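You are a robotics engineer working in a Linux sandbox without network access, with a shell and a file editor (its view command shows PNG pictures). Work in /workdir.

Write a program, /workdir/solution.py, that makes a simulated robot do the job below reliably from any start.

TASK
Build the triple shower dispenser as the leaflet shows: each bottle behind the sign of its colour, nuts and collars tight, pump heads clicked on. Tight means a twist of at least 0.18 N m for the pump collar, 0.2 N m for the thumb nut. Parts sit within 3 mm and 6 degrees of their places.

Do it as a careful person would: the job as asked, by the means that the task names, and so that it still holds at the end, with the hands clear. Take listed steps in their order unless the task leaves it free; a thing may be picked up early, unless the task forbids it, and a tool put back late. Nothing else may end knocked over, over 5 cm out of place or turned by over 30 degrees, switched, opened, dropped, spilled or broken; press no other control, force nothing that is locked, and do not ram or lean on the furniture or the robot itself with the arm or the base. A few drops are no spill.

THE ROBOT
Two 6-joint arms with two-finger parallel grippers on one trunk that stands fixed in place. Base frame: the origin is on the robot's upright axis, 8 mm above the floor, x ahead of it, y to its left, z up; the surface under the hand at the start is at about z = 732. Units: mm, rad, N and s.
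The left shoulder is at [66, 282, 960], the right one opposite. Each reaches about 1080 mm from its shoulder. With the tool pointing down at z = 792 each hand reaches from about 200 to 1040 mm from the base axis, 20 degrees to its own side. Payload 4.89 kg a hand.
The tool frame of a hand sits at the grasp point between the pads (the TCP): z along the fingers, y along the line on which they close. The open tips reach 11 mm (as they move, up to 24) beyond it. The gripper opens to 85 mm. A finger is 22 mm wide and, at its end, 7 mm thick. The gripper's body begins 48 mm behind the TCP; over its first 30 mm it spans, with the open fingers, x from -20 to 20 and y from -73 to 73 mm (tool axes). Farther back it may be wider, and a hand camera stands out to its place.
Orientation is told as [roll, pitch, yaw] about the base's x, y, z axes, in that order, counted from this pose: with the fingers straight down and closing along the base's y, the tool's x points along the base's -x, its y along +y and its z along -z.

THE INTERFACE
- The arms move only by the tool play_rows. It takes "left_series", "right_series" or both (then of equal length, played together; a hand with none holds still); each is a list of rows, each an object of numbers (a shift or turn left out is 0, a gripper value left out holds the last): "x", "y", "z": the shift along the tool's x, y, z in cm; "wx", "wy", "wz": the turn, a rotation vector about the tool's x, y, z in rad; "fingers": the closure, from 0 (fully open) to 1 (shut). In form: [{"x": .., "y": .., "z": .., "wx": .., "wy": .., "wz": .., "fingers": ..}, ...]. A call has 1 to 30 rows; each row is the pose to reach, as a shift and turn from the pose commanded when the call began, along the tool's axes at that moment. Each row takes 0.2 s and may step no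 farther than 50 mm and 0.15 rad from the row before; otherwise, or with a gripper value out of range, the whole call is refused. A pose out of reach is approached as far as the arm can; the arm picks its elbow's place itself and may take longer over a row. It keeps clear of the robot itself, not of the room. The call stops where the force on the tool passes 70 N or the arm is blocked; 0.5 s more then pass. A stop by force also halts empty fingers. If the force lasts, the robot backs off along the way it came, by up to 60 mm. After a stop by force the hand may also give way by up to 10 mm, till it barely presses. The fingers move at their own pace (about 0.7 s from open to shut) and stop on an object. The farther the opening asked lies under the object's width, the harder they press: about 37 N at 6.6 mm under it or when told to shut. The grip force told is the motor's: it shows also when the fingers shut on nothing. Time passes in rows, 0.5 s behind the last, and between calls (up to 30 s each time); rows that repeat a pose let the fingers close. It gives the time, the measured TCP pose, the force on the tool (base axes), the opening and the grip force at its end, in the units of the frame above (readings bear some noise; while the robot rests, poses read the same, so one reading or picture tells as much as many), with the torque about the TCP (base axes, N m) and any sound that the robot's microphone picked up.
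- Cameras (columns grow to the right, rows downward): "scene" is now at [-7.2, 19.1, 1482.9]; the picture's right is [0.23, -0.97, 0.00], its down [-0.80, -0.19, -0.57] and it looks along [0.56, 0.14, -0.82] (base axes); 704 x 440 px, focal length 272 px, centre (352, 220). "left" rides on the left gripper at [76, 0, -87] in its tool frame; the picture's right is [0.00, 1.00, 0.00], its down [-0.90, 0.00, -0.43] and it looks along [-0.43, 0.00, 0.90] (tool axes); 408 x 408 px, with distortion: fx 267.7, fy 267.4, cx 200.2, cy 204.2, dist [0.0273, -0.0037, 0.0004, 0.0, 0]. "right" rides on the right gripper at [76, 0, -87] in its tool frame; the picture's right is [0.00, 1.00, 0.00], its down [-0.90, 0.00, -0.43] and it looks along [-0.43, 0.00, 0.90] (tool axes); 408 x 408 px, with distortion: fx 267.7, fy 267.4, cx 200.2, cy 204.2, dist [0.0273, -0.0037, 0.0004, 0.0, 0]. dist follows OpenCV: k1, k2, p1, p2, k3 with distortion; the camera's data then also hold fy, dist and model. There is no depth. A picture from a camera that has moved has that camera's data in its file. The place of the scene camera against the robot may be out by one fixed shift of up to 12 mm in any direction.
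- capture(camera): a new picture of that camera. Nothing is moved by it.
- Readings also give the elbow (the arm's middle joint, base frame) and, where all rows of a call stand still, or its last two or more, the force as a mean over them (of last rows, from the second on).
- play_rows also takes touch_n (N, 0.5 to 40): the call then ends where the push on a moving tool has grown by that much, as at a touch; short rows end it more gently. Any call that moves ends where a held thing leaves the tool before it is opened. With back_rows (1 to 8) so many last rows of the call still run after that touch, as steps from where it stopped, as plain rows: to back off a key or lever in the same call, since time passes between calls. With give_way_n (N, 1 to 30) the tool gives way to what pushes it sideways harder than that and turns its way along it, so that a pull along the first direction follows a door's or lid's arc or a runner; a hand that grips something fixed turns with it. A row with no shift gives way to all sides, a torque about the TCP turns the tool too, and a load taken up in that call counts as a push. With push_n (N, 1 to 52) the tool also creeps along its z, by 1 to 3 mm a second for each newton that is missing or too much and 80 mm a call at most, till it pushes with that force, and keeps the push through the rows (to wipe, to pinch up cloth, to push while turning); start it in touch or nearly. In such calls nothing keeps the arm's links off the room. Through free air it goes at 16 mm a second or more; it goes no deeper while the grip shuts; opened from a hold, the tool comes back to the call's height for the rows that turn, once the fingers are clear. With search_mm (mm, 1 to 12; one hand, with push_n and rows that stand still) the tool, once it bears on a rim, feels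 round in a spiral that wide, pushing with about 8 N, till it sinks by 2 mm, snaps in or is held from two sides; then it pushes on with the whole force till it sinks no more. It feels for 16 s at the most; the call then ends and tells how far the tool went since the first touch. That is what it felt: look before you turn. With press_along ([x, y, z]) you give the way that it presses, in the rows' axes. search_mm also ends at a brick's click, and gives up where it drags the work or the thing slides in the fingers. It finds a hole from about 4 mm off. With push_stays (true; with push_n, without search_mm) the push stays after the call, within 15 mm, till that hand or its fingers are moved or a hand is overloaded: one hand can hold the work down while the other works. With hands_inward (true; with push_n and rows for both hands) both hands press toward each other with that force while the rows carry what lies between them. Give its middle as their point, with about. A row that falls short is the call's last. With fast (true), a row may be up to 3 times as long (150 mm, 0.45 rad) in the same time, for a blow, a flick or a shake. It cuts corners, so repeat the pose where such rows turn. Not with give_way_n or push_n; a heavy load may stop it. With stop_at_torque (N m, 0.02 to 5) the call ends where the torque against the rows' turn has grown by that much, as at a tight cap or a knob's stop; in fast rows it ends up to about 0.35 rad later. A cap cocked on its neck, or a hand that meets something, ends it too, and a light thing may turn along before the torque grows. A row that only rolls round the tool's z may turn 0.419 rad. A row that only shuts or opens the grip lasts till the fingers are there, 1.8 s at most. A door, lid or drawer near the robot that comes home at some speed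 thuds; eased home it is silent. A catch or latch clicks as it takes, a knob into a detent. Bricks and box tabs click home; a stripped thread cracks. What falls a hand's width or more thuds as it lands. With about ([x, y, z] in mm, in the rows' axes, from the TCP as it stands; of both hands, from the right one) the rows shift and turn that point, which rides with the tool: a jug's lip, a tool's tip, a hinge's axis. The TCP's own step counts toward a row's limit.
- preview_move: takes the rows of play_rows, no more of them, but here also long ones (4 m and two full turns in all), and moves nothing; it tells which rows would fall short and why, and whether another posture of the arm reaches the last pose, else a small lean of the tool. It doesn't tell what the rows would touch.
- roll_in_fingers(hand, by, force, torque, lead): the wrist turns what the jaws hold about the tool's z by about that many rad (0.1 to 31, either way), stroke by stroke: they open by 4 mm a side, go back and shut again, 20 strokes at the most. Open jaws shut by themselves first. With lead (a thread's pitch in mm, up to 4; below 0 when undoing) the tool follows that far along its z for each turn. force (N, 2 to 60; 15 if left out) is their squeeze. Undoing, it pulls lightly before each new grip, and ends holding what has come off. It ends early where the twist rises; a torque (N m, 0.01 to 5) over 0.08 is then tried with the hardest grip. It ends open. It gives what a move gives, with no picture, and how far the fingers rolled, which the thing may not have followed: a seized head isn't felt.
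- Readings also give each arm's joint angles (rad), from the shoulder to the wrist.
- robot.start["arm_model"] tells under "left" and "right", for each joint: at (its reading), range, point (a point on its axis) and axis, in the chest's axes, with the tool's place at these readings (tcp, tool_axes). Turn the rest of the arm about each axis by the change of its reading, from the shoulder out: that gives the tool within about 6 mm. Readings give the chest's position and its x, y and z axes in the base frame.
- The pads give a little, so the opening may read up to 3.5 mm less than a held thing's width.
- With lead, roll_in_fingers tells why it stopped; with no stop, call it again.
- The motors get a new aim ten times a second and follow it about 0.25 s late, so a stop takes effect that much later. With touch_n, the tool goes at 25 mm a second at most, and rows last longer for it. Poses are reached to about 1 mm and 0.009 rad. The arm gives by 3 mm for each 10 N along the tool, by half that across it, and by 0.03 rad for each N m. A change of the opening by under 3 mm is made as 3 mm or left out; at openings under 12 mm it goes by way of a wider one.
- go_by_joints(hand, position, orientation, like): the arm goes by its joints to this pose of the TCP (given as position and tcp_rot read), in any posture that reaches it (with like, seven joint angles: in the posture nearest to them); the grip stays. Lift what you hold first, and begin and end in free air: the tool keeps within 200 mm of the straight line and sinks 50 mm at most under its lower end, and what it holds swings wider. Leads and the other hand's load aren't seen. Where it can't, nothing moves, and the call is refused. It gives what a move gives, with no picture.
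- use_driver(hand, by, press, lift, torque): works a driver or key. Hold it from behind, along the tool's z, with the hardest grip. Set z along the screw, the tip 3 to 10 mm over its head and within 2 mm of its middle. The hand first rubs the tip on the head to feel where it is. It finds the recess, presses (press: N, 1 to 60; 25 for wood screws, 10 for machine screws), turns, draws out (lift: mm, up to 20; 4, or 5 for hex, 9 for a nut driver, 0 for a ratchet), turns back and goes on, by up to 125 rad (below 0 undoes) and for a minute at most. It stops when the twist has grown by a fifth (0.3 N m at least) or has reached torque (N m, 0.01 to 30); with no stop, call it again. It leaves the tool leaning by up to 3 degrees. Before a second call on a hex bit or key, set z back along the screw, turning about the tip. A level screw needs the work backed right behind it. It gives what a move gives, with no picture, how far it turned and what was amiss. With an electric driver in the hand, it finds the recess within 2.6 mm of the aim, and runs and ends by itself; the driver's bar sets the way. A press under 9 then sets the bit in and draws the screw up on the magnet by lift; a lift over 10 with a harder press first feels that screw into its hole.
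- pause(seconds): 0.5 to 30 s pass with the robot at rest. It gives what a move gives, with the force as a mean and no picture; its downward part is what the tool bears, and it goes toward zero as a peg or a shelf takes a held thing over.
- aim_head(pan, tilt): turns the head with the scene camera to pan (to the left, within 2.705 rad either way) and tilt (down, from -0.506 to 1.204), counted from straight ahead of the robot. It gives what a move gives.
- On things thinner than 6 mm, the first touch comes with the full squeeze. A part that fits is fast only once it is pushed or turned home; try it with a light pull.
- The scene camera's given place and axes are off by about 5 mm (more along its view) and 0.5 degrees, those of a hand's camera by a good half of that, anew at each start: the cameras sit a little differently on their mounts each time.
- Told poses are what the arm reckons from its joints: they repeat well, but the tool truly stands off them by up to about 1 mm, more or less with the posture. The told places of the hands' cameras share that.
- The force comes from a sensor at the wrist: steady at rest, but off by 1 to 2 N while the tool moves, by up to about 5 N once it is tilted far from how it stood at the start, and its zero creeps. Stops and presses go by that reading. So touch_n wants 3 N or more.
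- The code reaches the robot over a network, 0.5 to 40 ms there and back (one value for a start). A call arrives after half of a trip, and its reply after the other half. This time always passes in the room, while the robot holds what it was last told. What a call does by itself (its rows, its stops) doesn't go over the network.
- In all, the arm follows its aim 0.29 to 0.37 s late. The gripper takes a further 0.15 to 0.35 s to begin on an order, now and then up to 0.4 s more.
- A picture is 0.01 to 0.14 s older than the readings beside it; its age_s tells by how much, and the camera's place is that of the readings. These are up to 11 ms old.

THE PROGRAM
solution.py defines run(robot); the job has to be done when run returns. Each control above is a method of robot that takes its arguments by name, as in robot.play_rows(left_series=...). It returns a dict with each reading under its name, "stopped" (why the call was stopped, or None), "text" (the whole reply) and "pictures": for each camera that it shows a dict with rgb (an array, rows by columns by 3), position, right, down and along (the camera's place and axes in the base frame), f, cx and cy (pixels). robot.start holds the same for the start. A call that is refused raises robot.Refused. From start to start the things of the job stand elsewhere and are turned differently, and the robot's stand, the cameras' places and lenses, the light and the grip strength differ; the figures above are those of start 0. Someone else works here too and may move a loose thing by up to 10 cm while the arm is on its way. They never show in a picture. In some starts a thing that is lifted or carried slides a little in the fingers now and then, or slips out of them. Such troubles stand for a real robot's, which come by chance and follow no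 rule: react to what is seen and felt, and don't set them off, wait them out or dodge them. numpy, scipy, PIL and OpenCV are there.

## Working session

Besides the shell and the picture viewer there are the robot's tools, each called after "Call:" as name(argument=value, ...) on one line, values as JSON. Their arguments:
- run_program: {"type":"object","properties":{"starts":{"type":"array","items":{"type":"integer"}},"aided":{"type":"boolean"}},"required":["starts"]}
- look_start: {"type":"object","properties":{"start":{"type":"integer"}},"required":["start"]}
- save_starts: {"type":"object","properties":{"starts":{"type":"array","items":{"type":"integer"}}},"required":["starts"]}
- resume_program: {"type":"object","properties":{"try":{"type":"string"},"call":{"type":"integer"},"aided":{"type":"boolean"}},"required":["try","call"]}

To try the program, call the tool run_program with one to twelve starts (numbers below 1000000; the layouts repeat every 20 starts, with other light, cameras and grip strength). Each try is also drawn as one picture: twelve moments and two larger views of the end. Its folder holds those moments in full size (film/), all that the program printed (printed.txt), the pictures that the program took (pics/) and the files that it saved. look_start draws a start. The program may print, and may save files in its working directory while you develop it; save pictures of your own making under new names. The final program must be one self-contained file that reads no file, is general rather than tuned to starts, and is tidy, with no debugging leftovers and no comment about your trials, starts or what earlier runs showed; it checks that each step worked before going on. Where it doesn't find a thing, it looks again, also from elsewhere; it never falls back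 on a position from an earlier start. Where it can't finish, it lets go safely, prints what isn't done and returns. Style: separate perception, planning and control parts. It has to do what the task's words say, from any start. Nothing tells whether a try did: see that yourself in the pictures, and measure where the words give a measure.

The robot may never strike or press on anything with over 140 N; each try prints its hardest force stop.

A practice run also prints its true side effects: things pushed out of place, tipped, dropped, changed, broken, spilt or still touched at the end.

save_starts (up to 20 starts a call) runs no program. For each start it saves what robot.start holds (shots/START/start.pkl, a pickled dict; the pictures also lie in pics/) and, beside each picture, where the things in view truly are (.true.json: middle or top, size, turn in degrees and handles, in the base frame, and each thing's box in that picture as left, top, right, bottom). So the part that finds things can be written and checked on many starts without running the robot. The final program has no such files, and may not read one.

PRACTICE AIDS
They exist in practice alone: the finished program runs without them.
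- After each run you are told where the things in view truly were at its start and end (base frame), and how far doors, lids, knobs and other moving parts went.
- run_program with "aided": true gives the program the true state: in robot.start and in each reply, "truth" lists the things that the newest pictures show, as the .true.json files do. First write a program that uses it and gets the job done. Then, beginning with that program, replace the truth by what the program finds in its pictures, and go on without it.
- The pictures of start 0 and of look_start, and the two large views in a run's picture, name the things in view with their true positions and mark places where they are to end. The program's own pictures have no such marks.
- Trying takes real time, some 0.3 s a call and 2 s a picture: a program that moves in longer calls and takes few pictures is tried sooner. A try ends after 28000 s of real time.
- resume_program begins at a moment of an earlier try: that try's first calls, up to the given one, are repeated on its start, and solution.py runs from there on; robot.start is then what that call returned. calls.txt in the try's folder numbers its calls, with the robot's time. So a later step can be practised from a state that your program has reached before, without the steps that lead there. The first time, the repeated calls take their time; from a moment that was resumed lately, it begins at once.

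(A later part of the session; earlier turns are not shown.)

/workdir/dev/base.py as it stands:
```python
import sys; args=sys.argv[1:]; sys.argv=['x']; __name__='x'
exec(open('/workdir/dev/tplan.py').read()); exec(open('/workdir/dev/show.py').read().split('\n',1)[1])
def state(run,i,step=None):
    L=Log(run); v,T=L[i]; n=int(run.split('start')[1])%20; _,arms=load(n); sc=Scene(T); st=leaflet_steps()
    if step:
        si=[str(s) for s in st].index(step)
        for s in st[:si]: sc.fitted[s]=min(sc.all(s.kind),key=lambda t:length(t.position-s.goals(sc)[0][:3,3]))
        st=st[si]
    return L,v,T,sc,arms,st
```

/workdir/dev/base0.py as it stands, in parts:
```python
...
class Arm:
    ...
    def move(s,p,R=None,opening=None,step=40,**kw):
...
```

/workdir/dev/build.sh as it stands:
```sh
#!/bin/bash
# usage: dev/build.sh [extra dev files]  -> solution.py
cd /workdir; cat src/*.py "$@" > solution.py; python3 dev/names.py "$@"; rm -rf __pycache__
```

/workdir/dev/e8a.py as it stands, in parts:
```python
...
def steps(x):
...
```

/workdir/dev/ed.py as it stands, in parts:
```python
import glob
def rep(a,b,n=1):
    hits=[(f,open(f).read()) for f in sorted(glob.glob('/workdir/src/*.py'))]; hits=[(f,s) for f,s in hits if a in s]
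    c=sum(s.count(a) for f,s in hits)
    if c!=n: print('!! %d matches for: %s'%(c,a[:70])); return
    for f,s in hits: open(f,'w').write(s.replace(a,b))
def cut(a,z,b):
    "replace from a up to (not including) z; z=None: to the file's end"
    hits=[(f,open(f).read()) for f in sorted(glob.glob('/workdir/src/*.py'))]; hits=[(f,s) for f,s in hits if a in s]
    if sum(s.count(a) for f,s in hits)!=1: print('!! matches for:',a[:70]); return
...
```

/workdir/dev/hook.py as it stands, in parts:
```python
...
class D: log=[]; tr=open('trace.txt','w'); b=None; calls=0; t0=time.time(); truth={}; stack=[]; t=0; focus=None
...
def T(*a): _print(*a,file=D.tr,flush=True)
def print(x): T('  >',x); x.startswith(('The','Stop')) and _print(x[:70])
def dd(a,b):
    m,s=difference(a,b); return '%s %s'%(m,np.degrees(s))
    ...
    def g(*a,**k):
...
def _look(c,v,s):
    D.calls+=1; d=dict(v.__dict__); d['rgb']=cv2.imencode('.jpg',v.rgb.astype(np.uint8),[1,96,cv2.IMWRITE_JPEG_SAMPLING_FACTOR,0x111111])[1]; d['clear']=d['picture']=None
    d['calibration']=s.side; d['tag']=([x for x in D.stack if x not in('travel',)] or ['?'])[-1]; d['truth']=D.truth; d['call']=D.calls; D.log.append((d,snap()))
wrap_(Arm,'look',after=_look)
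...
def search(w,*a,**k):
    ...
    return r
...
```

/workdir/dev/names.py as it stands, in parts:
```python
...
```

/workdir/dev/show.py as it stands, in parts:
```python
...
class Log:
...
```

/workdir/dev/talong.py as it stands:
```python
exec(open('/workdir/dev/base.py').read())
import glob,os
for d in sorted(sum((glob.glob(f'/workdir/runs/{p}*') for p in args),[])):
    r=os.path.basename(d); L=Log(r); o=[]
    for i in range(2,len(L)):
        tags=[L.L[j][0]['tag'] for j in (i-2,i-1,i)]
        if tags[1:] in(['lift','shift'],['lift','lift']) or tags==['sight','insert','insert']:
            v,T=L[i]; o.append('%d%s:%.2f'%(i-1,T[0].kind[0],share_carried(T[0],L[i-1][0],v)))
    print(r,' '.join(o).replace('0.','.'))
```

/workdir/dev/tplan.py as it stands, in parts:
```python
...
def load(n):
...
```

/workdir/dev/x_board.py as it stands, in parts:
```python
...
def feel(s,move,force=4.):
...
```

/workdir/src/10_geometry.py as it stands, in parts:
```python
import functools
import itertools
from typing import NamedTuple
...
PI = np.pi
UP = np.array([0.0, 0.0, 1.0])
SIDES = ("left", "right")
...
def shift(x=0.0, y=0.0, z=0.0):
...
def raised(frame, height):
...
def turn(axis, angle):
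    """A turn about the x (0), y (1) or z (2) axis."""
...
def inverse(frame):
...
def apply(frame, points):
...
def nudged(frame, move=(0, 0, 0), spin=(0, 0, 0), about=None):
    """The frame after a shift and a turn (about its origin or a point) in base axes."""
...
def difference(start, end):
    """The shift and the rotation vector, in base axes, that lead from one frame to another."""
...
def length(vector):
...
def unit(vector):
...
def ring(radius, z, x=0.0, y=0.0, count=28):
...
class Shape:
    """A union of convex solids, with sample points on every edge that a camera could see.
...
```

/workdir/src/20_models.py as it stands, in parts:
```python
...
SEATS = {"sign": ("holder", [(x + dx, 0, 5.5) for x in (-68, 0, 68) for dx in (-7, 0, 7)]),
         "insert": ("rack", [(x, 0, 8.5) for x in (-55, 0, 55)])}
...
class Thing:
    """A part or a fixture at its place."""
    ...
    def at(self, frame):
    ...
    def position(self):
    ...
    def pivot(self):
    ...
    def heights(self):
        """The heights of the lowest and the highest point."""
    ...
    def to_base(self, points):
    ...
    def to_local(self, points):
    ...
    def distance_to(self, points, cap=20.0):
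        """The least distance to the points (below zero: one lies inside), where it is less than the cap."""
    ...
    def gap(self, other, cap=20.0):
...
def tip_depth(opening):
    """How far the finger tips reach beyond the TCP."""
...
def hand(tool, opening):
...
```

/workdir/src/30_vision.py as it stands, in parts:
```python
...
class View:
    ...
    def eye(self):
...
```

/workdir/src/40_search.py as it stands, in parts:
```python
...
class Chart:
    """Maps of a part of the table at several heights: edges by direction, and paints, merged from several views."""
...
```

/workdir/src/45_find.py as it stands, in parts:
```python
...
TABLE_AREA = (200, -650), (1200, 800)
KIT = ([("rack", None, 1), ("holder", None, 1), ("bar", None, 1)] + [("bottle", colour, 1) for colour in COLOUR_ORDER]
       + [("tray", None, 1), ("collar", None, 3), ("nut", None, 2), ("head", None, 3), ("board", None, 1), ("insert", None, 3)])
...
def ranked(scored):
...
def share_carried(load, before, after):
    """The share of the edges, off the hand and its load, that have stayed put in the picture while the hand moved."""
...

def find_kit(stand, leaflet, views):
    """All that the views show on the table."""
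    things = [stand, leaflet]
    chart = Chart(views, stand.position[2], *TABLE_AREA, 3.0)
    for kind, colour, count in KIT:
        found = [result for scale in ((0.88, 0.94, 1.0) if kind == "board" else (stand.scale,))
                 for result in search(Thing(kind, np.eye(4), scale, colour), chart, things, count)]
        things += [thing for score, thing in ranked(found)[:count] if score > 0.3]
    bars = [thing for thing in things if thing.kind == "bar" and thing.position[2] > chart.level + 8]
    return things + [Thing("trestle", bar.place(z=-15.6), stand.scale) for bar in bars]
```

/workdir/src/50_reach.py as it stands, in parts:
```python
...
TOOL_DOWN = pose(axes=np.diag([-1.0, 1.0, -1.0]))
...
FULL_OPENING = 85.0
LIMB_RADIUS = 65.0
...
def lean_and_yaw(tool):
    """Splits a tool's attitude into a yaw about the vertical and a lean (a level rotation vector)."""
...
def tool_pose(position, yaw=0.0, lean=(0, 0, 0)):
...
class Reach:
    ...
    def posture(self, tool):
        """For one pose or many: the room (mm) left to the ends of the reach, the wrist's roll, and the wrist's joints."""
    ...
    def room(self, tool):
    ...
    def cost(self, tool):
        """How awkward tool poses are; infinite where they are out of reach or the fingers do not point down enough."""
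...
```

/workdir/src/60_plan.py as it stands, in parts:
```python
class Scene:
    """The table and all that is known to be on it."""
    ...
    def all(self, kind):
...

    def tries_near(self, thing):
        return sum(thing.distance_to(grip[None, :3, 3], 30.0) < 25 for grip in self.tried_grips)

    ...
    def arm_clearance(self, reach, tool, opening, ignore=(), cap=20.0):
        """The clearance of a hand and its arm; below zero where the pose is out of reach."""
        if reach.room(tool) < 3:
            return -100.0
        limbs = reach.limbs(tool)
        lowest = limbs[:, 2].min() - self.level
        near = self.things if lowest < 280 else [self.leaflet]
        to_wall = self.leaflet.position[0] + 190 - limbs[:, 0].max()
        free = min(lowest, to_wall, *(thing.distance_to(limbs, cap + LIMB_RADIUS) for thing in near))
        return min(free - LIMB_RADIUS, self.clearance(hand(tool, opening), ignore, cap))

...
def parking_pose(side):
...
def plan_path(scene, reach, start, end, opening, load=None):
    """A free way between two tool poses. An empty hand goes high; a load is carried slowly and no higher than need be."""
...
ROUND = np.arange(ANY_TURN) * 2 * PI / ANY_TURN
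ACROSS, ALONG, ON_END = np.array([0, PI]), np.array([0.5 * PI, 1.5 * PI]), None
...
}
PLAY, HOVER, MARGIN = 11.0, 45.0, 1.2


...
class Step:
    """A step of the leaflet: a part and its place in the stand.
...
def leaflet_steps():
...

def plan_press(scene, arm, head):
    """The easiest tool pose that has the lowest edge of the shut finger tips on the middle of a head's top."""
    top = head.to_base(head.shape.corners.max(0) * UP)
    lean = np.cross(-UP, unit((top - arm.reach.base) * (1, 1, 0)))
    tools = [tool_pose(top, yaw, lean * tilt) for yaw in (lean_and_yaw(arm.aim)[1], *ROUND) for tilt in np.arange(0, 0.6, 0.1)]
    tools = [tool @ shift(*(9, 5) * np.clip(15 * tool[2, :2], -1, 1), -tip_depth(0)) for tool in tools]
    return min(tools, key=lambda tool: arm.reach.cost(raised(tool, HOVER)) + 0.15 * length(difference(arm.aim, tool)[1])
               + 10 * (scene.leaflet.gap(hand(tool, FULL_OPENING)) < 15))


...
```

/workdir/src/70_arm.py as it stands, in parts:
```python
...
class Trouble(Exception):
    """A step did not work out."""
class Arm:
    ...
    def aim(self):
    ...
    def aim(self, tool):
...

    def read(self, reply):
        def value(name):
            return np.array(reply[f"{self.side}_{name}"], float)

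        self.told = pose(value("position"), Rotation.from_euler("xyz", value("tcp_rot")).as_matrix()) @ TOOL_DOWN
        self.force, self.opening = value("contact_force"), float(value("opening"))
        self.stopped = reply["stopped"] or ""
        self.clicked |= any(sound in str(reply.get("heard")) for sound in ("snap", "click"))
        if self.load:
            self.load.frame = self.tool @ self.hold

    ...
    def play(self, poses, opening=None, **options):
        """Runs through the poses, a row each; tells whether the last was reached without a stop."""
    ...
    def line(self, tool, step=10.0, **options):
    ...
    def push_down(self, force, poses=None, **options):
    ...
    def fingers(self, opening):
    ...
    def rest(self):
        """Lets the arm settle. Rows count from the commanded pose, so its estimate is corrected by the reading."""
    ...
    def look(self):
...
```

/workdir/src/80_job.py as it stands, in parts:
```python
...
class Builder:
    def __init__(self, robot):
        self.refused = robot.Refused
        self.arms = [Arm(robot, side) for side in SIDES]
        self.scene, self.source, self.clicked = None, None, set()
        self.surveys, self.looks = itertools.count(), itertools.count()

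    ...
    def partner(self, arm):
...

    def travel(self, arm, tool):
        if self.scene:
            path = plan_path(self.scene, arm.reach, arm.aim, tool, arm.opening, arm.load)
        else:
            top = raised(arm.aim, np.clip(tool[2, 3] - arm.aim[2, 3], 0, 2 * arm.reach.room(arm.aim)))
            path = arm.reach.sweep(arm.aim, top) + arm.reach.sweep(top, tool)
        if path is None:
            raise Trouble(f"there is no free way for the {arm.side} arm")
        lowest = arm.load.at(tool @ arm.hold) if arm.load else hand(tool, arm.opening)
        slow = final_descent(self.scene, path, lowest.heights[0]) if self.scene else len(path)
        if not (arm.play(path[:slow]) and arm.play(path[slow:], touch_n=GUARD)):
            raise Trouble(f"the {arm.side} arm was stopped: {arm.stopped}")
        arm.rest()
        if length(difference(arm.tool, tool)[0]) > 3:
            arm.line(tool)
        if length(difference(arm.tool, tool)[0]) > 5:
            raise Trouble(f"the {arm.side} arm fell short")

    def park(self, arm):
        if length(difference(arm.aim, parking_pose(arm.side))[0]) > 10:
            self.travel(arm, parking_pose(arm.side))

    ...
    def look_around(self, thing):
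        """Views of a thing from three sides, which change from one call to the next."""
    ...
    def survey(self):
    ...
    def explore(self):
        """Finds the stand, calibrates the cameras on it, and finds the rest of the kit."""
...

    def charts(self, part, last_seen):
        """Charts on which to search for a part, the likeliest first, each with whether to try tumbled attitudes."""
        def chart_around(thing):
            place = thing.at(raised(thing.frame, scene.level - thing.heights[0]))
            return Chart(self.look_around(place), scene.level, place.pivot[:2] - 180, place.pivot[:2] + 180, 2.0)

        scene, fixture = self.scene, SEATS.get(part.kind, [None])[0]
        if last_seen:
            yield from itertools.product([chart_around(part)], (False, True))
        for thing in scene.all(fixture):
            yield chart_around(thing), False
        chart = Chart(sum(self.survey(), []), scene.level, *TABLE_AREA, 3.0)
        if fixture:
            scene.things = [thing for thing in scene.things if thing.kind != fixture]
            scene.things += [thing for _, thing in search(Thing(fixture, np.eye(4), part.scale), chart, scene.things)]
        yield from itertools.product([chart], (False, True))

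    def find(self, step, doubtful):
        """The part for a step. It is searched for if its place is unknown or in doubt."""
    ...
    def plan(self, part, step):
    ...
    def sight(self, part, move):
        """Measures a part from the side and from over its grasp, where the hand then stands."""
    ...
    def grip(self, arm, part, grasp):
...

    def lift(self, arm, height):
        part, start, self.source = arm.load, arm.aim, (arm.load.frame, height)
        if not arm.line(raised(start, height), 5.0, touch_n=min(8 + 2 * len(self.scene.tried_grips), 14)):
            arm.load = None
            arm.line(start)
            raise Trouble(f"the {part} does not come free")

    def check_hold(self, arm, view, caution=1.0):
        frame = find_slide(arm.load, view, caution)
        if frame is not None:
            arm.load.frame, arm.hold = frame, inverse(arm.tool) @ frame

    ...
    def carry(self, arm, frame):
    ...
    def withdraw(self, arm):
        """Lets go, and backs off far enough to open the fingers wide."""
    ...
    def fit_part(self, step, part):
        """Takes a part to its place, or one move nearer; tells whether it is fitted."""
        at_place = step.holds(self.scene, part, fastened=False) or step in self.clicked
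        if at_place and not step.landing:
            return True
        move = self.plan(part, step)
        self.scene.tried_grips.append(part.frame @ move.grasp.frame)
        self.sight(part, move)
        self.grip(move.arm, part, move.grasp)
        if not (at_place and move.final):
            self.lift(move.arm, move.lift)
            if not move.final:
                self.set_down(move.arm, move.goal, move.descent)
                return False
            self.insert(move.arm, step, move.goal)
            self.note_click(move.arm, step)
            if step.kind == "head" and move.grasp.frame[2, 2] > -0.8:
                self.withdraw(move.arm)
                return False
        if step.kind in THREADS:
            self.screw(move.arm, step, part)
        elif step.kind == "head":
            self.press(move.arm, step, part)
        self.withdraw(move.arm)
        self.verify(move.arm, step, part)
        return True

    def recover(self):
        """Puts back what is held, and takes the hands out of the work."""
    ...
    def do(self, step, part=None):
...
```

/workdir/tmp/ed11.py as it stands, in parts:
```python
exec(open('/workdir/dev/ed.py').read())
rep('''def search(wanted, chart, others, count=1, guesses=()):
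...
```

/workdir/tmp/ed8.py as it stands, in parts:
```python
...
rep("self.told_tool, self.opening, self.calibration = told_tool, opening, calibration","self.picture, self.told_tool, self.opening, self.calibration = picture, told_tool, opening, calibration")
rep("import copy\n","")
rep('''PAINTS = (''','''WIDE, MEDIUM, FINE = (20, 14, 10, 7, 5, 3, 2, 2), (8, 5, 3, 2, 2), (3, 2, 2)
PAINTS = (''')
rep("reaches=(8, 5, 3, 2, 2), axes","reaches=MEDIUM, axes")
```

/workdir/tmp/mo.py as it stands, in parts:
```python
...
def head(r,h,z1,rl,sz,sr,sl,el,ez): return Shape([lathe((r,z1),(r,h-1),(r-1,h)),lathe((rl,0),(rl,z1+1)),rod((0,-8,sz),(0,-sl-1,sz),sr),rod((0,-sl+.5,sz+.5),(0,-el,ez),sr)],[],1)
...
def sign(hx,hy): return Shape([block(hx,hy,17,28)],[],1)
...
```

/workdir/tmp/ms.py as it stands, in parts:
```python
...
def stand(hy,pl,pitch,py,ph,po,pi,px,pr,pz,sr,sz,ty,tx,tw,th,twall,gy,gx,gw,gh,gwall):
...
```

```bash
cd /workdir && sed -n '/^def ring/,$p' src/10_geometry.py; sed -n '/^class Thing/,/^def tip_depth/p' src/20_models.py; python3 dev/talong.py 028 030 038 | tr ' ' '\n' | grep -v ':\.0' | tr '\n' ' '
```

```text
def ring(radius, z, x=0.0, y=0.0, count=28):
    angles = np.arange(count) * 2 * PI / count
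    return np.column_stack([x + radius * np.cos(angles), y + radius * np.sin(angles), np.full(count, z, float)])


def rectangle(half_x, half_y, z, x=0.0, y=0.0, rounding=0.0):
    points = []
    for quarter, (sx, sy) in enumerate(((1, 1), (-1, 1), (-1, -1), (1, -1))):
        for angle in (quarter + np.linspace(0, 1, 5 if rounding else 1)) * PI / 2:
            points.append((x + sx * (half_x - rounding) + rounding * np.cos(angle),
                           y + sy * (half_y - rounding) + rounding * np.sin(angle), z))
    return np.array(points)


def block(half_x, half_y, low, high, x=0.0, y=0.0, rounding=0.0):
    return np.vstack([rectangle(half_x, half_y, z, x, y, rounding) for z in (low, high)])


def lathe(*profile, x=0.0, y=0.0):
    """The corners of an upright round body, from (radius, height) pairs."""
    return np.vstack([ring(radius, z, x, y) for radius, z in profile])


def rod(start, end, radius):
    start, end = np.array(start, float), np.array(end, float)
    axes = Rotation.align_vectors([unit(end - start)], [UP])[0].as_matrix()
    return np.vstack([ring(radius, 0, count=16) @ axes.T + point for point in (start, end)])


class Shape:
    """A union of convex solids, with sample points on every edge that a camera could see.

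    Marks are closed lines on level faces, such as the rims of holes, each with the sign of its face's normal.
    Hollows are convex spaces that are cut out of the solids.
    """

    def __init__(self, solids, marks=(), step=2.0, hollows=()):
        self.hollow = Shape(hollows, step=100.0) if hollows else None
        self.corners = np.vstack(solids)
        self.middle = (self.corners.min(0) + self.corners.max(0)) / 2
        self.half = np.ptp(self.corners, axis=0) / 2
        self.radius = length(self.corners - self.middle).max()
        planes, edges = [], []
        for index, corners in enumerate(solids):
            hull = ConvexHull(corners)
            planes.append(np.unique(hull.equations.round(5), axis=0))
            normals = hull.equations[:, :3]
            for face, corner in itertools.product(range(len(normals)), range(3)):
                other = hull.neighbors[face, corner]
                if other > face and normals[face] @ normals[other] < 0.99999:
                    start, end = corners[np.delete(hull.simplices[face], corner)]
                    edges.append((start, end, normals[face], normals[other], index))
        for line, sign in marks:
            edges += [(start, end, sign * UP, sign * UP, -1) for start, end in zip(line, np.roll(line, 1, 0))]
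        self.planes = np.vstack(planes).astype(np.float32)
        self.first_plane = np.cumsum([0] + [len(p) for p in planes[:-1]])
        rows = []
        for start, end, normal_a, normal_b, index in edges:
            size = length(end - start)
            count = max(1, round(size / step))
            rows += [np.r_[start + (end - start) * (i + 0.5) / count, (end - start) / size, normal_a, normal_b,
                           size / count, index] for i in range(count)]
        rows = np.array(rows)
        inside = self.depths(rows[:, :3]) < 0.02
        inside[np.arange(len(rows)), rows[:, 13].astype(int)] = False
        rows = rows[~inside.any(1) | (rows[:, 13] < 0)]
        self.points, self.tangents, self.normal_a, self.normal_b = np.split(rows[:, :12], 4, axis=1)
        self.sizes, self.owner = rows[:, 12], rows[:, 13].astype(int)
        self.sharp = ((self.normal_a * self.normal_b).sum(1) < 0.45) | (self.owner < 0)
        points = np.vstack([self.corners, self.points] + [corners.mean(0) for corners in solids])
        points = points[self.distances(points) < 0.5]
        self.sparse = points[np.unique((points / 4).round(), axis=0, return_index=True)[1]]

    def depths(self, points):
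        """How far each point lies outside each solid (below zero: inside)."""
        return np.maximum.reduceat(points @ self.planes[:, :3].T + self.planes[:, 3], self.first_plane, axis=1)

    def distances(self, points):
        outside = self.depths(points).min(1)
        return np.maximum(outside, -self.hollow.distances(points)) if self.hollow else outside

    def spans(self, eye, points, margin):
        """Where the line from the eye to each point enters and leaves each solid, grown by the margin."""
        at_eye = (self.planes[:, :3] @ eye + self.planes[:, 3] - margin).astype(np.float32)
        slope = (points - eye).astype(np.float32) @ self.planes[:, :3].T
        slope[slope == 0] = 1e-9
        crossing = -at_eye / slope
        enters = np.maximum.reduceat(np.where(slope < 0, crossing, 0), self.first_plane, axis=1)
        leaves = np.minimum.reduceat(np.where(slope > 0, crossing, 1), self.first_plane, axis=1)
        return enters, leaves

    def hides(self, eye, points, margin=-0.05):
        """Whether the shape stands between the eye and each point."""
        enters, leaves = self.spans(eye, points, margin)
        hidden = enters < leaves
        if self.hollow:
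            first, last = self.hollow.spans(eye, points, -margin)
            hidden &= ~((first[:, None] <= enters[..., None]) & (last[:, None] >= leaves[..., None])).any(2)
        return hidden.any(1)


class Thing:
    """A part or a fixture at its place."""

    def __init__(self, kind, frame, scale, colour=None, shape=None):
        self.kind, self.frame, self.scale, self.colour = kind, frame, scale, colour
        self.shape = shape or SHAPES[kind]

    def __str__(self):
        return f"{self.colour} {self.kind}" if self.colour in COLOUR_ORDER else self.kind

    def at(self, frame):
        return Thing(self.kind, frame, self.scale, self.colour, self.shape)

    @property
    def paint(self):
        return self.colour or PAINT_OF[self.kind]

    @property
    def position(self):
        return self.frame[:3, 3]

    @property
    def pivot(self):
        return self.to_base(self.shape.middle)

    @property
    def heights(self):
        """The heights of the lowest and the highest point."""
        heights = self.shape.corners @ self.frame[2, :3] * self.scale + self.frame[2, 3]
        return heights.min(), heights.max()

    def to_base(self, points):
        return apply(self.frame, np.asarray(points) * self.scale)

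    def to_local(self, points):
        return apply(inverse(self.frame), points) / self.scale

    def place(self, x=0.0, y=0.0, z=0.0):
        """The frame at a point of the model."""
        return self.frame @ pose(np.array([x, y, z]) * self.scale)

    def resting(self, down, height):
        """The thing over the origin, with that direction of its own pointing down and its lowest point at the height."""
        thing = self.at(pose(axes=Rotation.align_vectors([-UP], [down])[0].as_matrix()))
        return self.at(shift(*-thing.pivot[:2], height - thing.heights[0]) @ thing.frame)

    def distance_to(self, points, cap=20.0):
        """The least distance to the points (below zero: one lies inside), where it is less than the cap."""
        local = self.to_local(points)
        local = local[(abs(local - self.shape.middle) < self.shape.half + cap).all(1)]
        return min(cap, self.shape.distances(local).min() * self.scale) if len(local) else cap

    def gap(self, other, cap=20.0):
        beyond = np.maximum(abs(self.to_local(other.pivot) - self.shape.middle) - self.shape.half, 0)
        if length(beyond) * self.scale > other.shape.radius * other.scale + cap:
            return cap
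        return min(a.distance_to(b.to_base(b.shape.sparse), cap) for a, b in ((self, other), (other, self)))

    def hides(self, eye, points):
        sight, to_middle = unit(points - eye), self.pivot - eye
        near = length(np.cross(sight, to_middle)) < self.shape.radius * self.scale
        if near.any():
            near[near] = self.shape.hides(self.to_local(eye), self.to_local((points - 1.5 * sight)[near]), 0.3)
        return near


def tip_depth(opening):
028_start105 028_start106 030_start120 030_start121 030_start122 030_start123 030_start129 030_start130 030_start131 030_start132 030_start145 038_start144 038_start147 038_start148 038_start153 038_start154 038_start155 135h:.20 148h:.30 159h:.31 038_start156 038_start157 038_start158 
```

```bash
cd /workdir && head -22 src/10_geometry.py && cat > /tmp/e.py <<'EOF'
exec(open('/workdir/dev/ed.py').read())
rep('''import functools
''','''import copy
import functools
''')
rep('''        near = self.things if lowest < 280 else [self.leaflet]
''','''        near = [thing for thing in self.things if lowest < 280 or thing.kind in ("leaflet", "hand", "arm")]
''')
rep('''    def tries_near(self, thing):''','''    def with_arm(self, reach, tool, opening):
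        """The scene with a hand and its arm in it, for the other arm to keep clear of."""
        ball = np.vstack([ring(np.cos(angle), np.sin(angle), count=8) for angle in (-1.2, -0.4, 0.4, 1.2)]) * 1.1 * LIMB_RADIUS
        limbs = [np.vstack([ball + start, ball + end]) for start, end in itertools.pairwise(reach.limbs(tool)[[0, 2, 6, -1]])]
        scene = copy.copy(self)
        scene.things = self.things + [hand(tool, opening), Thing("arm", np.eye(4), 1.0, shape=Shape(limbs, step=30.0))]
        return scene

    def on_board(self, part):
        return part.kind == "head" and part.frame[2, 2] > 0.98 and 5 < part.position[2] - self.level < 16

    def tries_near(self, thing):''')
cut('''def plan_press(scene, arm, head):''','''    return min(tools, key''','''def tips_on(point, yaw, lean):
    """The tool pose that has the lowest edge of the shut finger tips on a point."""
    tool = tool_pose(point, yaw, lean)
    return tool @ shift(*(9, 5) * np.clip(15 * tool[2, :2], -1, 1), -tip_depth(0))


def plan_hold_down(scene, reach, board, head):
    """The easiest tool pose in which shut fingers hold the board down beside its pegs, while a head is pulled off."""
    peg, options = board.to_local(head.position), []
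    for x, heading, tilt, side in itertools.product(range(-50, 51, 10), ROUND, (0.5, 0.7, 0.9, 1.1), ROUND[::6]):
        lean = tilt * np.array([np.sin(heading), -np.cos(heading), 0])
        tool = tips_on(board.to_base((x, -np.copysign(10, peg[1]), 10)), heading + side, lean)
        options.append((-reach.cost(tool) - abs(x - peg[0]) / 40, tool))
    for margin, (score, tool) in itertools.product((8, 3), ranked(options)):
        if score > -np.inf and all(scene.arm_clearance(reach, raised(tool, height), 0, [board]) > margin + min(height / 5, 10)
                                   for height in range(0, 200, 20)):
            return tool
    return None


def plan_press(scene, arm, head):
    """The easiest tool pose in which shut fingers press on the middle of a head's top."""
    top = head.to_base(head.shape.corners.max(0) * UP)
    lean = np.cross(-UP, unit((top - arm.reach.base) * (1, 1, 0)))
    tools = [tips_on(top, yaw, lean * tilt) for yaw in (lean_and_yaw(arm.aim)[1], *ROUND) for tilt in np.arange(0, 0.6, 0.1)]
''')
EOF
python3 /tmp/e.py; dev/build.sh dev/hook.py; cat dev/tplan.py | head -30
```

```text
import functools
import itertools
from typing import NamedTuple

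import cv2
import numpy as np
from scipy.spatial import ConvexHull
from scipy.spatial.transform import Rotation

# =============================================================================
# GEOMETRY: poses are 4 x 4 matrices, lengths are in mm
# =============================================================================
PI = np.pi
UP = np.array([0.0, 0.0, 1.0])
SIDES = ("left", "right")


def pose(position=(0, 0, 0), axes=None):
    frame = np.eye(4)
    frame[:3, 3] = position
    if axes is not None:
        frame[:3, :3] = axes
exec(open('/workdir/dev/lib.py').read())
class A:
    def __init__(s,side,s0): s.side=side; s.reach=Reach(s0['arm_model'][side],np.array(s0['chest position']))
def load(n):
    s0=pickle.load(open(f'shots/{n}/start.pkl','rb')); arms=[A(s,s0) for s in SIDES]
    F=[Thing(*t) for t in pickle.load(open(f'tmp/found{n}.pkl','rb'))]; V,T=dataset(n,{})
    for t in T:
        if t['name'].endswith('sign'): F.append(Thing('sign',shift(*t['centre'][:2],t['foot_top_z'][0])@turn(2,np.radians(t['yaw'])),F[0].scale,{'s':'blue','c':'yellow','b':'green'}[t['name'][0]]))
    return Scene(F),arms
if __name__=='__main__':
  for n in map(int,sys.argv[1:]):
    sc,arms=load(n); t0=time.time(); o=''
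    if 'plan_pull' in globals():
        r=plan_pull(sc,arms)
        if r: o+='stand %s %s %.0f '%(r.arm.side[0],difference(sc.stand.frame,r.goal)[0][:2].round(),np.degrees(difference(sc.stand.frame,r.goal)[1][2])); sc.move_stand(r.goal)
    for st in leaflet_steps():
        p=sc.loose(st.kind,st.colour)[0]; m=plan_fitting(sc,arms,p,p.frame,st); o+=' '+st.kind[0]
        if not m:
            m=plan_route(sc,arms,p,st); o+='~'
            if m: p.frame=m.goal; m=plan_fitting(sc,arms,p,p.frame,st)
        if m:
            a=raised(p.frame@m.grasp.frame,m.lift); ok=plan_path(sc,m.arm.reach,a,raised(m.goal@m.grasp.frame,m.descent+15),m.grasp.width,(setattr(p,'frame',raised(p.frame,m.lift)),p)[1])
            tl=np.degrees(np.arccos(-m.grasp.frame[2,2].clip(-1,1))); o+=m.arm.side[0].upper()+('%.0f'%tl if tl>1 else '')+('c%g'%m.grasp.cost if m.grasp.cost else '')+('' if ok else '!path')
        else: o+='XX'
        p.frame=m.goal if m else st.goals(sc)[0]; sc.fitted[st]=p
    print(n,o,'t%.0f'%(time.time()-t0),flush=True)
```

```bash
cd /workdir && cat > /tmp/e.py <<'EOF'
exec(open('/workdir/dev/ed.py').read())
cut('''    def travel(self, arm, tool):''','''        else:
            top''','''    def scene_for(self, arm):
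        other = self.partner(arm)
        return self.scene if other.parked else self.scene.with_arm(other.reach, other.aim, other.opening)

    def travel(self, arm, tool):
        if self.scene:
            path = plan_path(self.scene_for(arm), arm.reach, arm.aim, tool, arm.opening, arm.load)
''')
rep('''        if length(difference(arm.aim, parking_pose(arm.side))[0]) > 10:
''','''        if not arm.parked:
''')
rep('''    def read(self, reply):''','''    @property
    def parked(self):
        return length(difference(self.aim, parking_pose(self.side))[0]) < 10

    def read(self, reply):''')
cut('''    def charts(self, part, last_seen):''','''        chart = Chart(sum(self.survey(), []), scene.level, *TABLE_AREA, 3.0)''','''    def chart_around(self, thing):
        place = thing.at(raised(thing.frame, self.scene.level - thing.heights[0]))
        return Chart(self.look_around(place), self.scene.level, place.pivot[:2] - 180, place.pivot[:2] + 180, 2.0)

    def locate_board(self, head):
        chart, scene = self.chart_around(head), self.scene
        scene.things = [thing for thing in scene.things if thing.kind != "board"]
        scene.things += find_kind("board", None, 1, chart, scene.things)
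        if not scene.all("board"):
            raise Trouble("the peg board was not found")
        return scene.all("board")[0]

    def charts(self, part, last_seen):
        """Charts on which to search for a part, the likeliest first, each with whether to try tumbled attitudes."""
        scene, fixture = self.scene, SEATS.get(part.kind, [None])[0]
        if last_seen:
            yield from itertools.product([self.chart_around(part)], (False, True))
        for thing in scene.all(fixture):
            yield self.chart_around(thing), False
''')
cut('''def find_kit(stand, leaflet, views):''','''    bars = [''','''def find_kind(kind, colour, count, chart, others):
    """The things of one kind on a chart. They have the size of the others, but for the peg board."""
    found = [result for scale in ((0.88, 0.94, 1.0) if kind == "board" else (others[0].scale,))
             for result in search(Thing(kind, np.eye(4), scale, colour), chart, others, count)]
    return [thing for score, thing in ranked(found)[:count] if score > 0.3]


def find_kit(stand, leaflet, views):
    """All that the views show on the table."""
    things = [stand, leaflet]
    chart = Chart(views, stand.position[2], *TABLE_AREA, 3.0)
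    for kind, colour, count in KIT:
        things += find_kind(kind, colour, count, chart, things)
''')
cut('''    def lift(self, arm, height):''','''    def check_hold(self''','''    def lift(self, arm, height, force):
        part, start, self.source = arm.load, arm.aim, (arm.load.frame, height)
        if not arm.line(raised(start, height), 5.0, touch_n=force):
            arm.load = None
            arm.line(start)
            raise Trouble(f"the {part} does not come free")

    def hold_down(self, helper, board, head):
        tool = plan_hold_down(self.scene_for(helper), helper.reach, board, head)
        if tool is None:
            raise Trouble("there is no room to hold the peg board down")
        helper.fingers(0)
        self.travel(helper, raised(tool, 8))
        if not helper.feel(-13 * UP):
            raise Trouble("the fingers missed the peg board")
        helper.push_down(20, push_stays=True)

    def check_off_peg(self, arm):
        """Turns a lifted head a little, to see whether the peg board hangs on it; if so, both are put back."""
        before = arm.look()
        arm.line(raised(arm.aim, 10) @ turn(2, np.copysign(0.1, arm.reach.posture(arm.aim)[1])))
        if share_carried(arm.load, before, arm.look()) > 0.2:
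            self.tight_pegs = True
            raise Trouble("the head sticks on its peg")

    def pick(self, part, move):
        """Grips a part and lifts it. Once a head has stuck on its peg, the other hand holds the board down."""
        arm, pegged = move.arm, self.scene.on_board(part)
        board = self.locate_board(part) if pegged and self.tight_pegs else None
        self.sight(part, move)
        self.grip(arm, part, move.grasp)
        self.source = part.frame, move.lift
        if board:
            self.hold_down(self.partner(arm), board, part)
        self.lift(arm, move.lift, 30 if board else min(8 + 2 * len(self.scene.tried_grips), 14))
        if board:
            self.park(self.partner(arm))
            self.partner(arm).fingers(FULL_OPENING)
        if pegged:
            self.check_off_peg(arm)

''')
rep('''        part, start, self.source = arm.load, arm.aim, (arm.load.frame, height)
''','''        part, start = arm.load, arm.aim
''')
rep('''        self.sight(part, move)
        self.grip(move.arm, part, move.grasp)
        if not (at_place and move.final):
            self.lift(move.arm, move.lift)
''','''        if at_place and move.final:
            self.sight(part, move)
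            self.grip(move.arm, part, move.grasp)
        else:
            self.pick(part, move)
''')
rep('''        self.scene, self.source, self.clicked = None, None, set()
''','''        self.scene, self.source, self.clicked, self.tight_pegs = None, None, set(), False
''')
EOF
python3 /tmp/e.py; dev/build.sh dev/hook.py; cat > dev/thold.py <<'EOF'
exec(open('/workdir/dev/base.py').read())
import glob,os
for d in sorted(sum((glob.glob(f'/workdir/runs/{p}*') for p in args),[])):
    r=os.path.basename(d); L=Log(r); o=[]; _,arms=load(int(r.split('start')[1])%20); t0=time.time()
    for i in range(2,len(L)):
        if [L.L[j][0]['tag'] for j in (i-1,i)]==['sight','insert'] and L.L[i][1][0][0]=='head' and len(o)<3:
            v,T1=L[i]; T=L[i-1][1]; sc=Scene(T); p=T[0]
            if not sc.on_board(p): o.append('-'); continue
            tool=raised(v.tool,p.position[2]-T1[0].position[2]); k=SIDES.index(L.L[i][0]['calibration']); a,h=arms[k],arms[1-k]
            s2=sc.with_arm(a.reach,tool,v.opening); b=sc.all('board')[0]; t=plan_hold_down(s2,h.reach,b,p)
            if t is None: o.append(a.side[0]+' NONE'); continue
            p1=plan_path(s2,h.reach,parking_pose(h.side),raised(t,8),0); p2=plan_path(sc.with_arm(a.reach,v.tool,v.opening),h.reach,t,parking_pose(h.side),0)
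            o.append('%s %.0f>%.0f t%.0f c%.0f %s'%(a.side[0],b.to_local(p.position)[0],b.to_local(apply(t,24*UP))[0],np.degrees(np.arccos(-t[2,2])),min(sc.with_arm(a.reach,raised(tool,z),v.opening).arm_clearance(h.reach,t,0,[b]) for z in (0,15,30)),'in!'*(p1 is None)+'out!'*(p2 is None)))
    print(r[9:],' | '.join(o),'%.0fs'%(time.time()-t0),flush=True)
EOF
timeout 550 python3 dev/thold.py 038 030 028
```

```text
105  0s
106 r NONE | r NONE | r -57>44 t52 c9  26s
120 r NONE | - | r NONE 24s
121 r NONE | r NONE | r -58>47 t40 c9  24s
122 l NONE | r 55>-43 t29 c10  | r NONE 42s
123 r NONE | r 85>-12 t29 c5  | r NONE 38s
129 r NONE | r NONE | l 61>-46 t63 c8  36s
130 r NONE | r -60>45 t52 c3  | l 79>-12 t29 c9  26s
131 l NONE | r NONE | r NONE 68s
132 l NONE | l NONE | l 53>-49 t52 c9  68s
145 - | - | - 0s
144 r NONE | r NONE | r NONE 34s
147 l NONE | l NONE | l NONE 70s
148 r NONE | r NONE | l -60>48 t52 c9  34s
153 r NONE | r NONE | r 57>-43 t29 c10  37s
```

```bash
cd /workdir && cat > /tmp/t.py <<'EOF'
exec(open('/workdir/dev/base.py').read())
import collections
for r,i in (('038_start155',135),('038_start155',179),('038_start144',125),('038_start147',136)):
    L=Log(r); _,arms=load(int(r.split('start')[1])%20)
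    v,T1=L[i]; T=L[i-1][1]; sc=Scene(T); p=T[0]
    tool=raised(v.tool,p.position[2]-T1[0].position[2]); k=SIDES.index(L.L[i][0]['calibration']); a,h=arms[k],arms[1-k]
    s2=sc.with_arm(a.reach,tool,v.opening); b=sc.all('board')[0]; peg=b.to_local(p.position); print(r,i,a.side,peg,[b.to_local(t.position).round() for t in sc.all('head')])
    res=[]
    for x,heading,tilt,side in itertools.product(range(-70,71,20),ROUND,(0.5,0.7,0.9,1.1),ROUND[::6]):
        t=tips_on(b.to_base((x,-np.copysign(10,peg[1]),10)),heading+side,tilt*np.array([np.sin(heading),-np.cos(heading),0]))
        if h.reach.cost(t)<np.inf:
            H=hand(t,0); g={u.kind:min(H.gap(w) for w in s2.all(u.kind)) for u in s2.things if u is not b}; lb=h.reach.limbs(t)
            g['limb']=min(u.distance_to(lb,85) for u in s2.things)-65; g['table']=min(lb[:,2].min()-sc.level-65,H.heights[0]-sc.level+1)
            w=min(g,key=g.get); res.append((round(g[w]),w,x,round(np.degrees(heading)),tilt,round(np.degrees(side))))
    print(len(res),collections.Counter(x[1] for x in res if x[0]<4)); print(sorted(res)[::-1][:6], sum(x[0]>=4 for x in res),collections.Counter(x[2] for x in res if x[0]>=4))
EOF
python3 /tmp/t.py
```

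```text
038_start155 135 right [ 0.85 10.95  9.59] [array([ 1., 11., 10.]), array([-410.,   92.,  138.]), array([60., 11., 10.])]
1175 Counter({'limb': 616, 'hand': 460, 'rack': 60, 'head': 2, 'table': 1})
[(10, 'table', -50, 300, 0.7, 0), (10, 'table', -50, 285, 0.7, 0), (10, 'table', -70, 300, 0.7, 180), (10, 'table', -70, 300, 0.7, 0), (10, 'table', -70, 300, 0.5, 0), (10, 'table', -70, 285, 0.7, 180)] 36 Counter({-70: 22, -50: 14})
038_start155 179 right [59.61 11.19  9.59] [array([60., 11., 10.]), array([-412.,   93.,  138.]), array([-355.,  113.,  138.])]
1175 Counter({'limb': 560, 'hand': 354, 'rack': 91, 'table': 1})
[(10, 'table', 10, 285, 0.7, 0), (10, 'table', -10, 300, 0.5, 0), (10, 'table', -10, 285, 0.7, 180), (10, 'table', -10, 285, 0.7, 0), (10, 'table', -10, 285, 0.5, 0), (10, 'table', -30, 300, 0.7, 0)] 169 Counter({-70: 57, -50: 50, -30: 43, -10: 13, 10: 6})
038_start144 125 right [  0.11 -11.2    8.46] [array([  0., -11.,   8.]), array([-60., -11.,   9.]), array([ 60., -11.,  11.])]
1209 Counter({'limb': 562, 'hand': 507, 'head': 131, 'table': 5, 'rack': 4})
[(-1, 'head', 70, 270, 0.9, 270), (-1, 'head', 70, 270, 0.9, 90), (-1, 'head', 70, 255, 0.9, 270), (-1, 'head', 70, 255, 0.9, 90), (-1, 'head', 30, 270, 0.9, 180), (-1, 'head', 30, 270, 0.9, 0)] 0 Counter()
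038_start147 136 left [-20.7  -12.01  10.53] [array([-21., -12.,  11.]), array([-59.,  10.,  11.]), array([59., 10.,  8.])]
2818 Counter({'limb': 1357, 'hand': 842, 'head': 442, 'table': 150, 'rack': 27})
[(3, 'head', 30, 195, 0.9, 180), (3, 'head', 30, 105, 0.5, 0), (2, 'head', 30, 180, 0.9, 180), (2, 'head', 30, 180, 0.9, 0), (2, 'head', 30, 165, 0.9, 270), (2, 'head', 30, 165, 0.9, 90)] 0 Counter()
```

```bash
cd /workdir && cat > /tmp/e.py <<'EOF'
exec(open('/workdir/dev/ed.py').read())
cut('''def plan_hold_down(scene, reach, board, head):''','''def plan_press(''','''def plan_hold_down(scene, reach, board, head):
    """The easiest tool pose in which shut fingers hold the board down beside its pegs, while a head is pulled off."""
    def free(tool):
        way_in = [tool @ shift(z=-back) for back in range(0, SIDE_STEP + 1, 20)]
        return all(scene.arm_clearance(reach, there, 0, [board]) > 4 for there in way_in) and all(
            scene.arm_clearance(reach, raised(way_in[-1], height), 0) > 12 for height in range(0, 121, 30))

    peg, tools, costs = board.to_local(head.position), [], []
    for x, heading, tilt, side in itertools.product(range(-70, 71, 20), ROUND, (0.5, 0.7, 0.9, 1.1), ROUND[::6]):
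        if abs(x - peg[0]) > 40:
            lean = tilt * np.array([np.sin(heading), -np.cos(heading), 0])
            tools.append(tips_on(board.to_base((x, -np.copysign(10, peg[1]), 10)), heading + side, lean))
            costs.append(abs(x - peg[0]) / (86 - x * np.sign(x - peg[0])))
    costs = costs + reach.cost(np.array(tools))
    return next((tools[index] for index in np.argsort(costs) if costs[index] < np.inf and free(tools[index])), None)


''')
rep('''PLAY, HOVER, MARGIN = 11.0, 45.0, 1.2
''','''PLAY, HOVER, MARGIN, SIDE_STEP = 11.0, 45.0, 1.2, 100
''')
rep('''        self.travel(helper, raised(tool, 8))
        if not helper.feel(-13 * UP):
''','''        self.travel(helper, tool @ shift(z=-SIDE_STEP))
        if not (helper.line(raised(tool, 4), touch_n=6) and helper.feel(-9 * UP)):
''')
rep('''            self.park(self.partner(arm))
            self.partner(arm).fingers(FULL_OPENING)
''','''            helper.line(helper.aim @ shift(z=-SIDE_STEP))
            self.park(helper)
            helper.fingers(FULL_OPENING)
''')
rep('''        arm, pegged = move.arm, self.scene.on_board(part)
''','''        arm, helper, pegged = move.arm, self.partner(move.arm), self.scene.on_board(part)
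''')
rep('''self.hold_down(self.partner(arm), board, part)''','''self.hold_down(helper, board, part)''')
EOF
python3 /tmp/e.py; cat > dev/thold.py <<'EOF'
exec(open('/workdir/dev/base.py').read())
import glob,os
for d in sorted(sum((glob.glob(f'/workdir/runs/{p}*') for p in args),[])):
    r=os.path.basename(d); L=Log(r); o=[]; _,arms=load(int(r.split('start')[1])%20); t0=time.time()
    i=next((i for i in range(2,len(L)) if L.L[i][0]['tag']=='sight' and L.L[i][1][0][0]=='head'),None)
    if i is None: continue
    sc=Scene(L[i][1]); b=sc.all('board')[0]
    for p in sorted(sc.all('head'),key=lambda p:p.position[1]):
        if not sc.on_board(p): continue
        s='%.0f:'%b.to_local(p.position)[0]
        for k,w in itertools.product((1,0),ALONG):
            a,h=arms[k],arms[1-k]; tool=p.place(z=19.5)@turn(2,w)@TOOL_DOWN@shift(z=9-tip_depth(23))
            if a.reach.room(tool)<6: s+=' x'; continue
            s2=sc.with_arm(a.reach,tool,23); t=plan_hold_down(s2,h.reach,b,p)
            if t is None: s+=' -'; continue
            hv=t@shift(z=-SIDE_STEP); p1=plan_path(s2,h.reach,parking_pose(h.side),hv,0); p2=plan_path(sc.with_arm(a.reach,raised(tool,30),23),h.reach,hv,parking_pose(h.side),0)
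            s+=' %s%.0f/c%.0f%s'%(a.side[0],b.to_local(apply(t,24*UP))[0],min(sc.with_arm(a.reach,raised(tool,z),23).arm_clearance(h.reach,t,0,[b]) for z in (0,15,30)),'in!'*(p1 is None)+'out!'*(p2 is None))
        o.append(s)
    print(r[9:],' | '.join(o),'%.0fs'%(time.time()-t0),flush=True)
EOF
dev/build.sh dev/hook.py; (timeout 560 python3 dev/thold.py 038 > /tmp/a.txt & timeout 560 python3 dev/thold.py 030 028 >/tmp/b.txt; wait); cat /tmp/a.txt /tmp/b.txt
```

```text
144 -60: r23/c6 x - - | 0: - - - - | 60: - - l-23/c1 l-23/c1 27s
147 59: - - - - | -21: - - - - | -59: - - l28/c6 l28/c6 47s
148 60: r-24/c5 x x x | 5: - - - x | -60: - - - - 26s
153 57: - x - - | -1: - - - - | -60: - - l30/c4 l30/c4 40s
154 -73: r21/c4 r21/c4 x x | -8: - - - - | 65: - - - - 25s
155 60: r-22/c4 x - - | 1: - x - - | -58: - - l29/c5 l29/c5 23s
156 -60: - x - - | -0: - x - - | 59: - - l-28/c5 l-28/c5 33s
157 59: r-23/c5 r-23/c5 - - | -0: - x - - | -78: - - - - 43s
158 -75: - x - - | -13: - x - - | 49: - - - - 33s
106 -57: r22/c5 r22/c5 x x | 1: - x - - | 84: - - l-23/c4 l-23/c4 16s
120 56: - - - - | -9: - - - - | -74: - - - - 42s
121 -58: - x x x | -0: - - x x | 58: - - - - 17s
122 55: r-27/c5 r-27/c5 - - | -3: - - - - | -61: - - l27/c5 l27/c5 35s
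123 85: r-30/c5 r-30/c5 - - | 2: - - - - | -59: - - l22/c-5 l22/c-5 37s
129 -59: r25/c6 r25/c6 x x | -22: - - - - | 61: - - - - 32s
130 -60: r42/c4 r42/c4 - - | -3: - - - - | 79: - - l-23/c5 l-26/c5 35s
131 59: r-24/c4 r-24/c4 - - | -0: - - - - | -75: - - - - 56s
132 -55: - - - - | -21: - - - - | 53: - - - - 56s
145  0s
```

```bash
cd /workdir && cat > dev/x_board.py <<'EOF'

def shot(arm,tag):
    D.stack.append(tag); v=arm.look(); D.stack.pop(); return v
_feel=Arm.feel
def feel(s,move,force=4.):
    a=s.tool; r=_feel(s,move,force); T('    feel',force,r,dd(a,s.tool),s.force,'low %.1f'%(hand(s.tool,s.opening).heights[0]-D.b.scene.level),s.stopped[:150]); return r
Arm.feel=feel
def _run(robot):
    b=D.b=Builder(robot); steps=leaflet_steps(); b.explore(); sc=b.scene
    step=Step('head',steps[-3].place,13,8.3); first=robot.start['pictures']['left']['rgb'].mean()
    part=min(sc.all('head'),key=lambda t:length(t.position[:2]-(409,-280))); move=b.plan(part,step); arm=move.arm
    b.sight(part,move); b.grip(arm,part,move.grasp); start=arm.aim; v=shot(arm,'grip')
    arm.line(start@turn(2,.2)); T('@ turned %.2f'%share_carried(part,v,shot(arm,'turn')),arm.reply[arm.side+'_torque']); arm.line(start)
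    for rise in (.1,.04):
        n=int(9/rise)//4*4; arm.play([nudged(start,i*rise*UP,.3*np.sin(i*PI/2)*UP) for i in range(1,n+1)],fast=True)
        arm.line(raised(start,30),5.); v=shot(arm,'lift'); arm.line(raised(arm.aim,10)@turn(2,.1)); q=share_carried(part,v,shot(arm,'shift')); T('@ slow twist',rise,'%.2f'%q,len(D.log)-2)
        arm.line(raised(start,18)); arm.line(start,3.,touch_n=4)
        if q<.3: break
    b.withdraw(arm)
    part=min(sc.all('head'),key=lambda t:length(t.position[:2]-(406,-339))); board=b.locate_board(part); T('@ board',board.position,board.scale)
    part=b.find(step,part) if 0 else part
    move=b.plan(part,step); arm=move.arm; helper=b.partner(arm)
    try: b.sight(part,move)
    except Trouble: move=b.plan(part,step); b.sight(part,move)
    b.grip(arm,part,move.grasp); start=arm.aim; b.source=part.frame,30
    try:
        b.hold_down(helper,board,part); arm.resting=False; arm.rest(); T('@ held down',helper.force,arm.force); shot(arm,'hold'); shot(helper,'hold')
        for z in range(1,15):
            arm.line(raised(start,z)); T('@ z',z,arm.force,arm.reply[helper.side+'_contact_force'])
        arm.line(raised(start,30)); helper.line(helper.aim@shift(z=-SIDE_STEP)); b.park(helper); helper.fingers(85); b.check_off_peg(arm); T('@ free')
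    except Trouble as e: T('@',e)
    b.recover()
    step=steps[3]
    part=b.find(step,None); move=b.plan(part,step); arm=move.arm; b.pick(part,move)
    g=shift(405,-75,sc.level+3)@turn(2,-1.27)@turn(0,.4); b.carry(arm,raised(g,20)); arm.line(g@inverse(arm.hold)); arm.fingers(40); b.withdraw(arm)
    b.do(step,part)
ATTEMPTS=3
_fg=Arm.fingers
def fingers(s,o):
    _fg(s,o)
    if o==0 and D.focus and D.focus.kind=='sign': shot(s,'shut'); T('@ shut',s.side,s.opening,s.force,len(D.log)-1)
Arm.fingers=fingers
EOF
dev/build.sh dev/hook.py dev/x_board.py
```

```text
(no output)
```

Call:
run_program(starts=[155], aided=true)

```text
start 155: the program ran to its end; ended at 462 s after 262 calls; force stops 0; side effects: disp sign is still touched; picture: runs/041_start155/film.png
truly, at the start (base frame, mm): dispenser stand middle [502.0, 57.0, 790.0], turned -74.0 degrees; drip tray middle [725.0, 335.0, 742.0], turned -107.0 degrees; square bottle middle [553.0, 390.0, 787.0], turned -90.0 degrees; shampoo sign middle [405.0, 319.0, 751.0], turned -74.0 degrees; pump insert middle [562.0, -203.0, 803.0], turned -62.0 degrees; square bottle middle [474.0, 391.0, 787.0], turned -105.0 degrees; conditioner sign middle [370.0, 440.0, 751.0], turned -74.0 degrees; pump insert middle [587.0, -248.0, 803.0], turned -62.0 degrees; square bottle middle [534.0, 324.0, 787.0], turned -92.0 degrees; body wash sign middle [388.0, 379.0, 751.0], turned -74.0 degrees; pump insert middle [611.0, -293.0, 803.0], turned -62.0 degrees; locking bar middle [319.0, 79.0, 750.0], turned -86.0 degrees; pump collar middle [478.0, -129.0, 741.0], turned 108.0 degrees; pump head middle [406.0, -204.0, 753.0], turned 151.0 degrees; pump collar middle [472.0, -233.0, 741.0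], turned -169.0 degrees; pump head middle [390.0, -280.0, 754.0], turned -93.0 degrees
truly, at the end (base frame, mm): dispenser stand middle [502.0, 57.0, 790.0], turned -74.0 degrees; square bottle middle [553.0, 390.0, 787.0], turned -90.0 degrees; shampoo sign middle [405.0, 319.0, 751.0], turned -74.0 degrees; pump insert middle [562.0, -203.0, 803.0], turned -62.0 degrees; square bottle middle [474.0, 391.0, 787.0], turned -105.0 degrees; conditioner sign middle [370.0, 440.0, 751.0], turned -74.0 degrees; pump insert middle [587.0, -248.0, 803.0], turned -62.0 degrees; body wash sign middle [388.0, 379.0, 781.0], turned -74.0 degrees; pump insert middle [611.0, -293.0, 803.0], turned -62.0 degrees; locking bar middle [319.0, 79.0, 750.0], turned -86.0 degrees; pump collar middle [478.0, -129.0, 741.0], turned 108.0 degrees; pump head middle [382.0, -201.0, 753.0], turned 160.0 degrees; pump collar middle [472.0, -233.0, 741.0], turned -169.0 degrees; pump head middle [391.0, -279.0, 758.0], turned -94.0 degrees; pump collar middle [486.0, -287.0, 741.0], turned 94.0 degrees; thumb nut middle [342.0, -135.0, 740.0], turned -11.0 degrees
(arm.hold)); arm.fingers(40); b.withdraw(arm)
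                                                          ~~~~~~~^^^^^^^^^^^^^^^^^^
  File "solution.py", line 1868, in carry
    self.go(arm, frame @ inverse(arm.hold))
    ~~~~~~~^^^^^^^^^^^^^^^^^^^^^^^^^^^^^^^^
  File "solution.py", line 1654, in go
    self.travel(arm, tool)
    ~~~~~~~~~~~^^^^^^^^^^^
  File "solution.py", line 2098, in g
    try: r=f(*a,**k)
           ~^^^^^^^^
  File "solution.py", line 1637, in travel
    raise Trouble(f"there is no free way for the {arm.side} arm")
<run_path>.Trouble: there is no free way for the left arm
```

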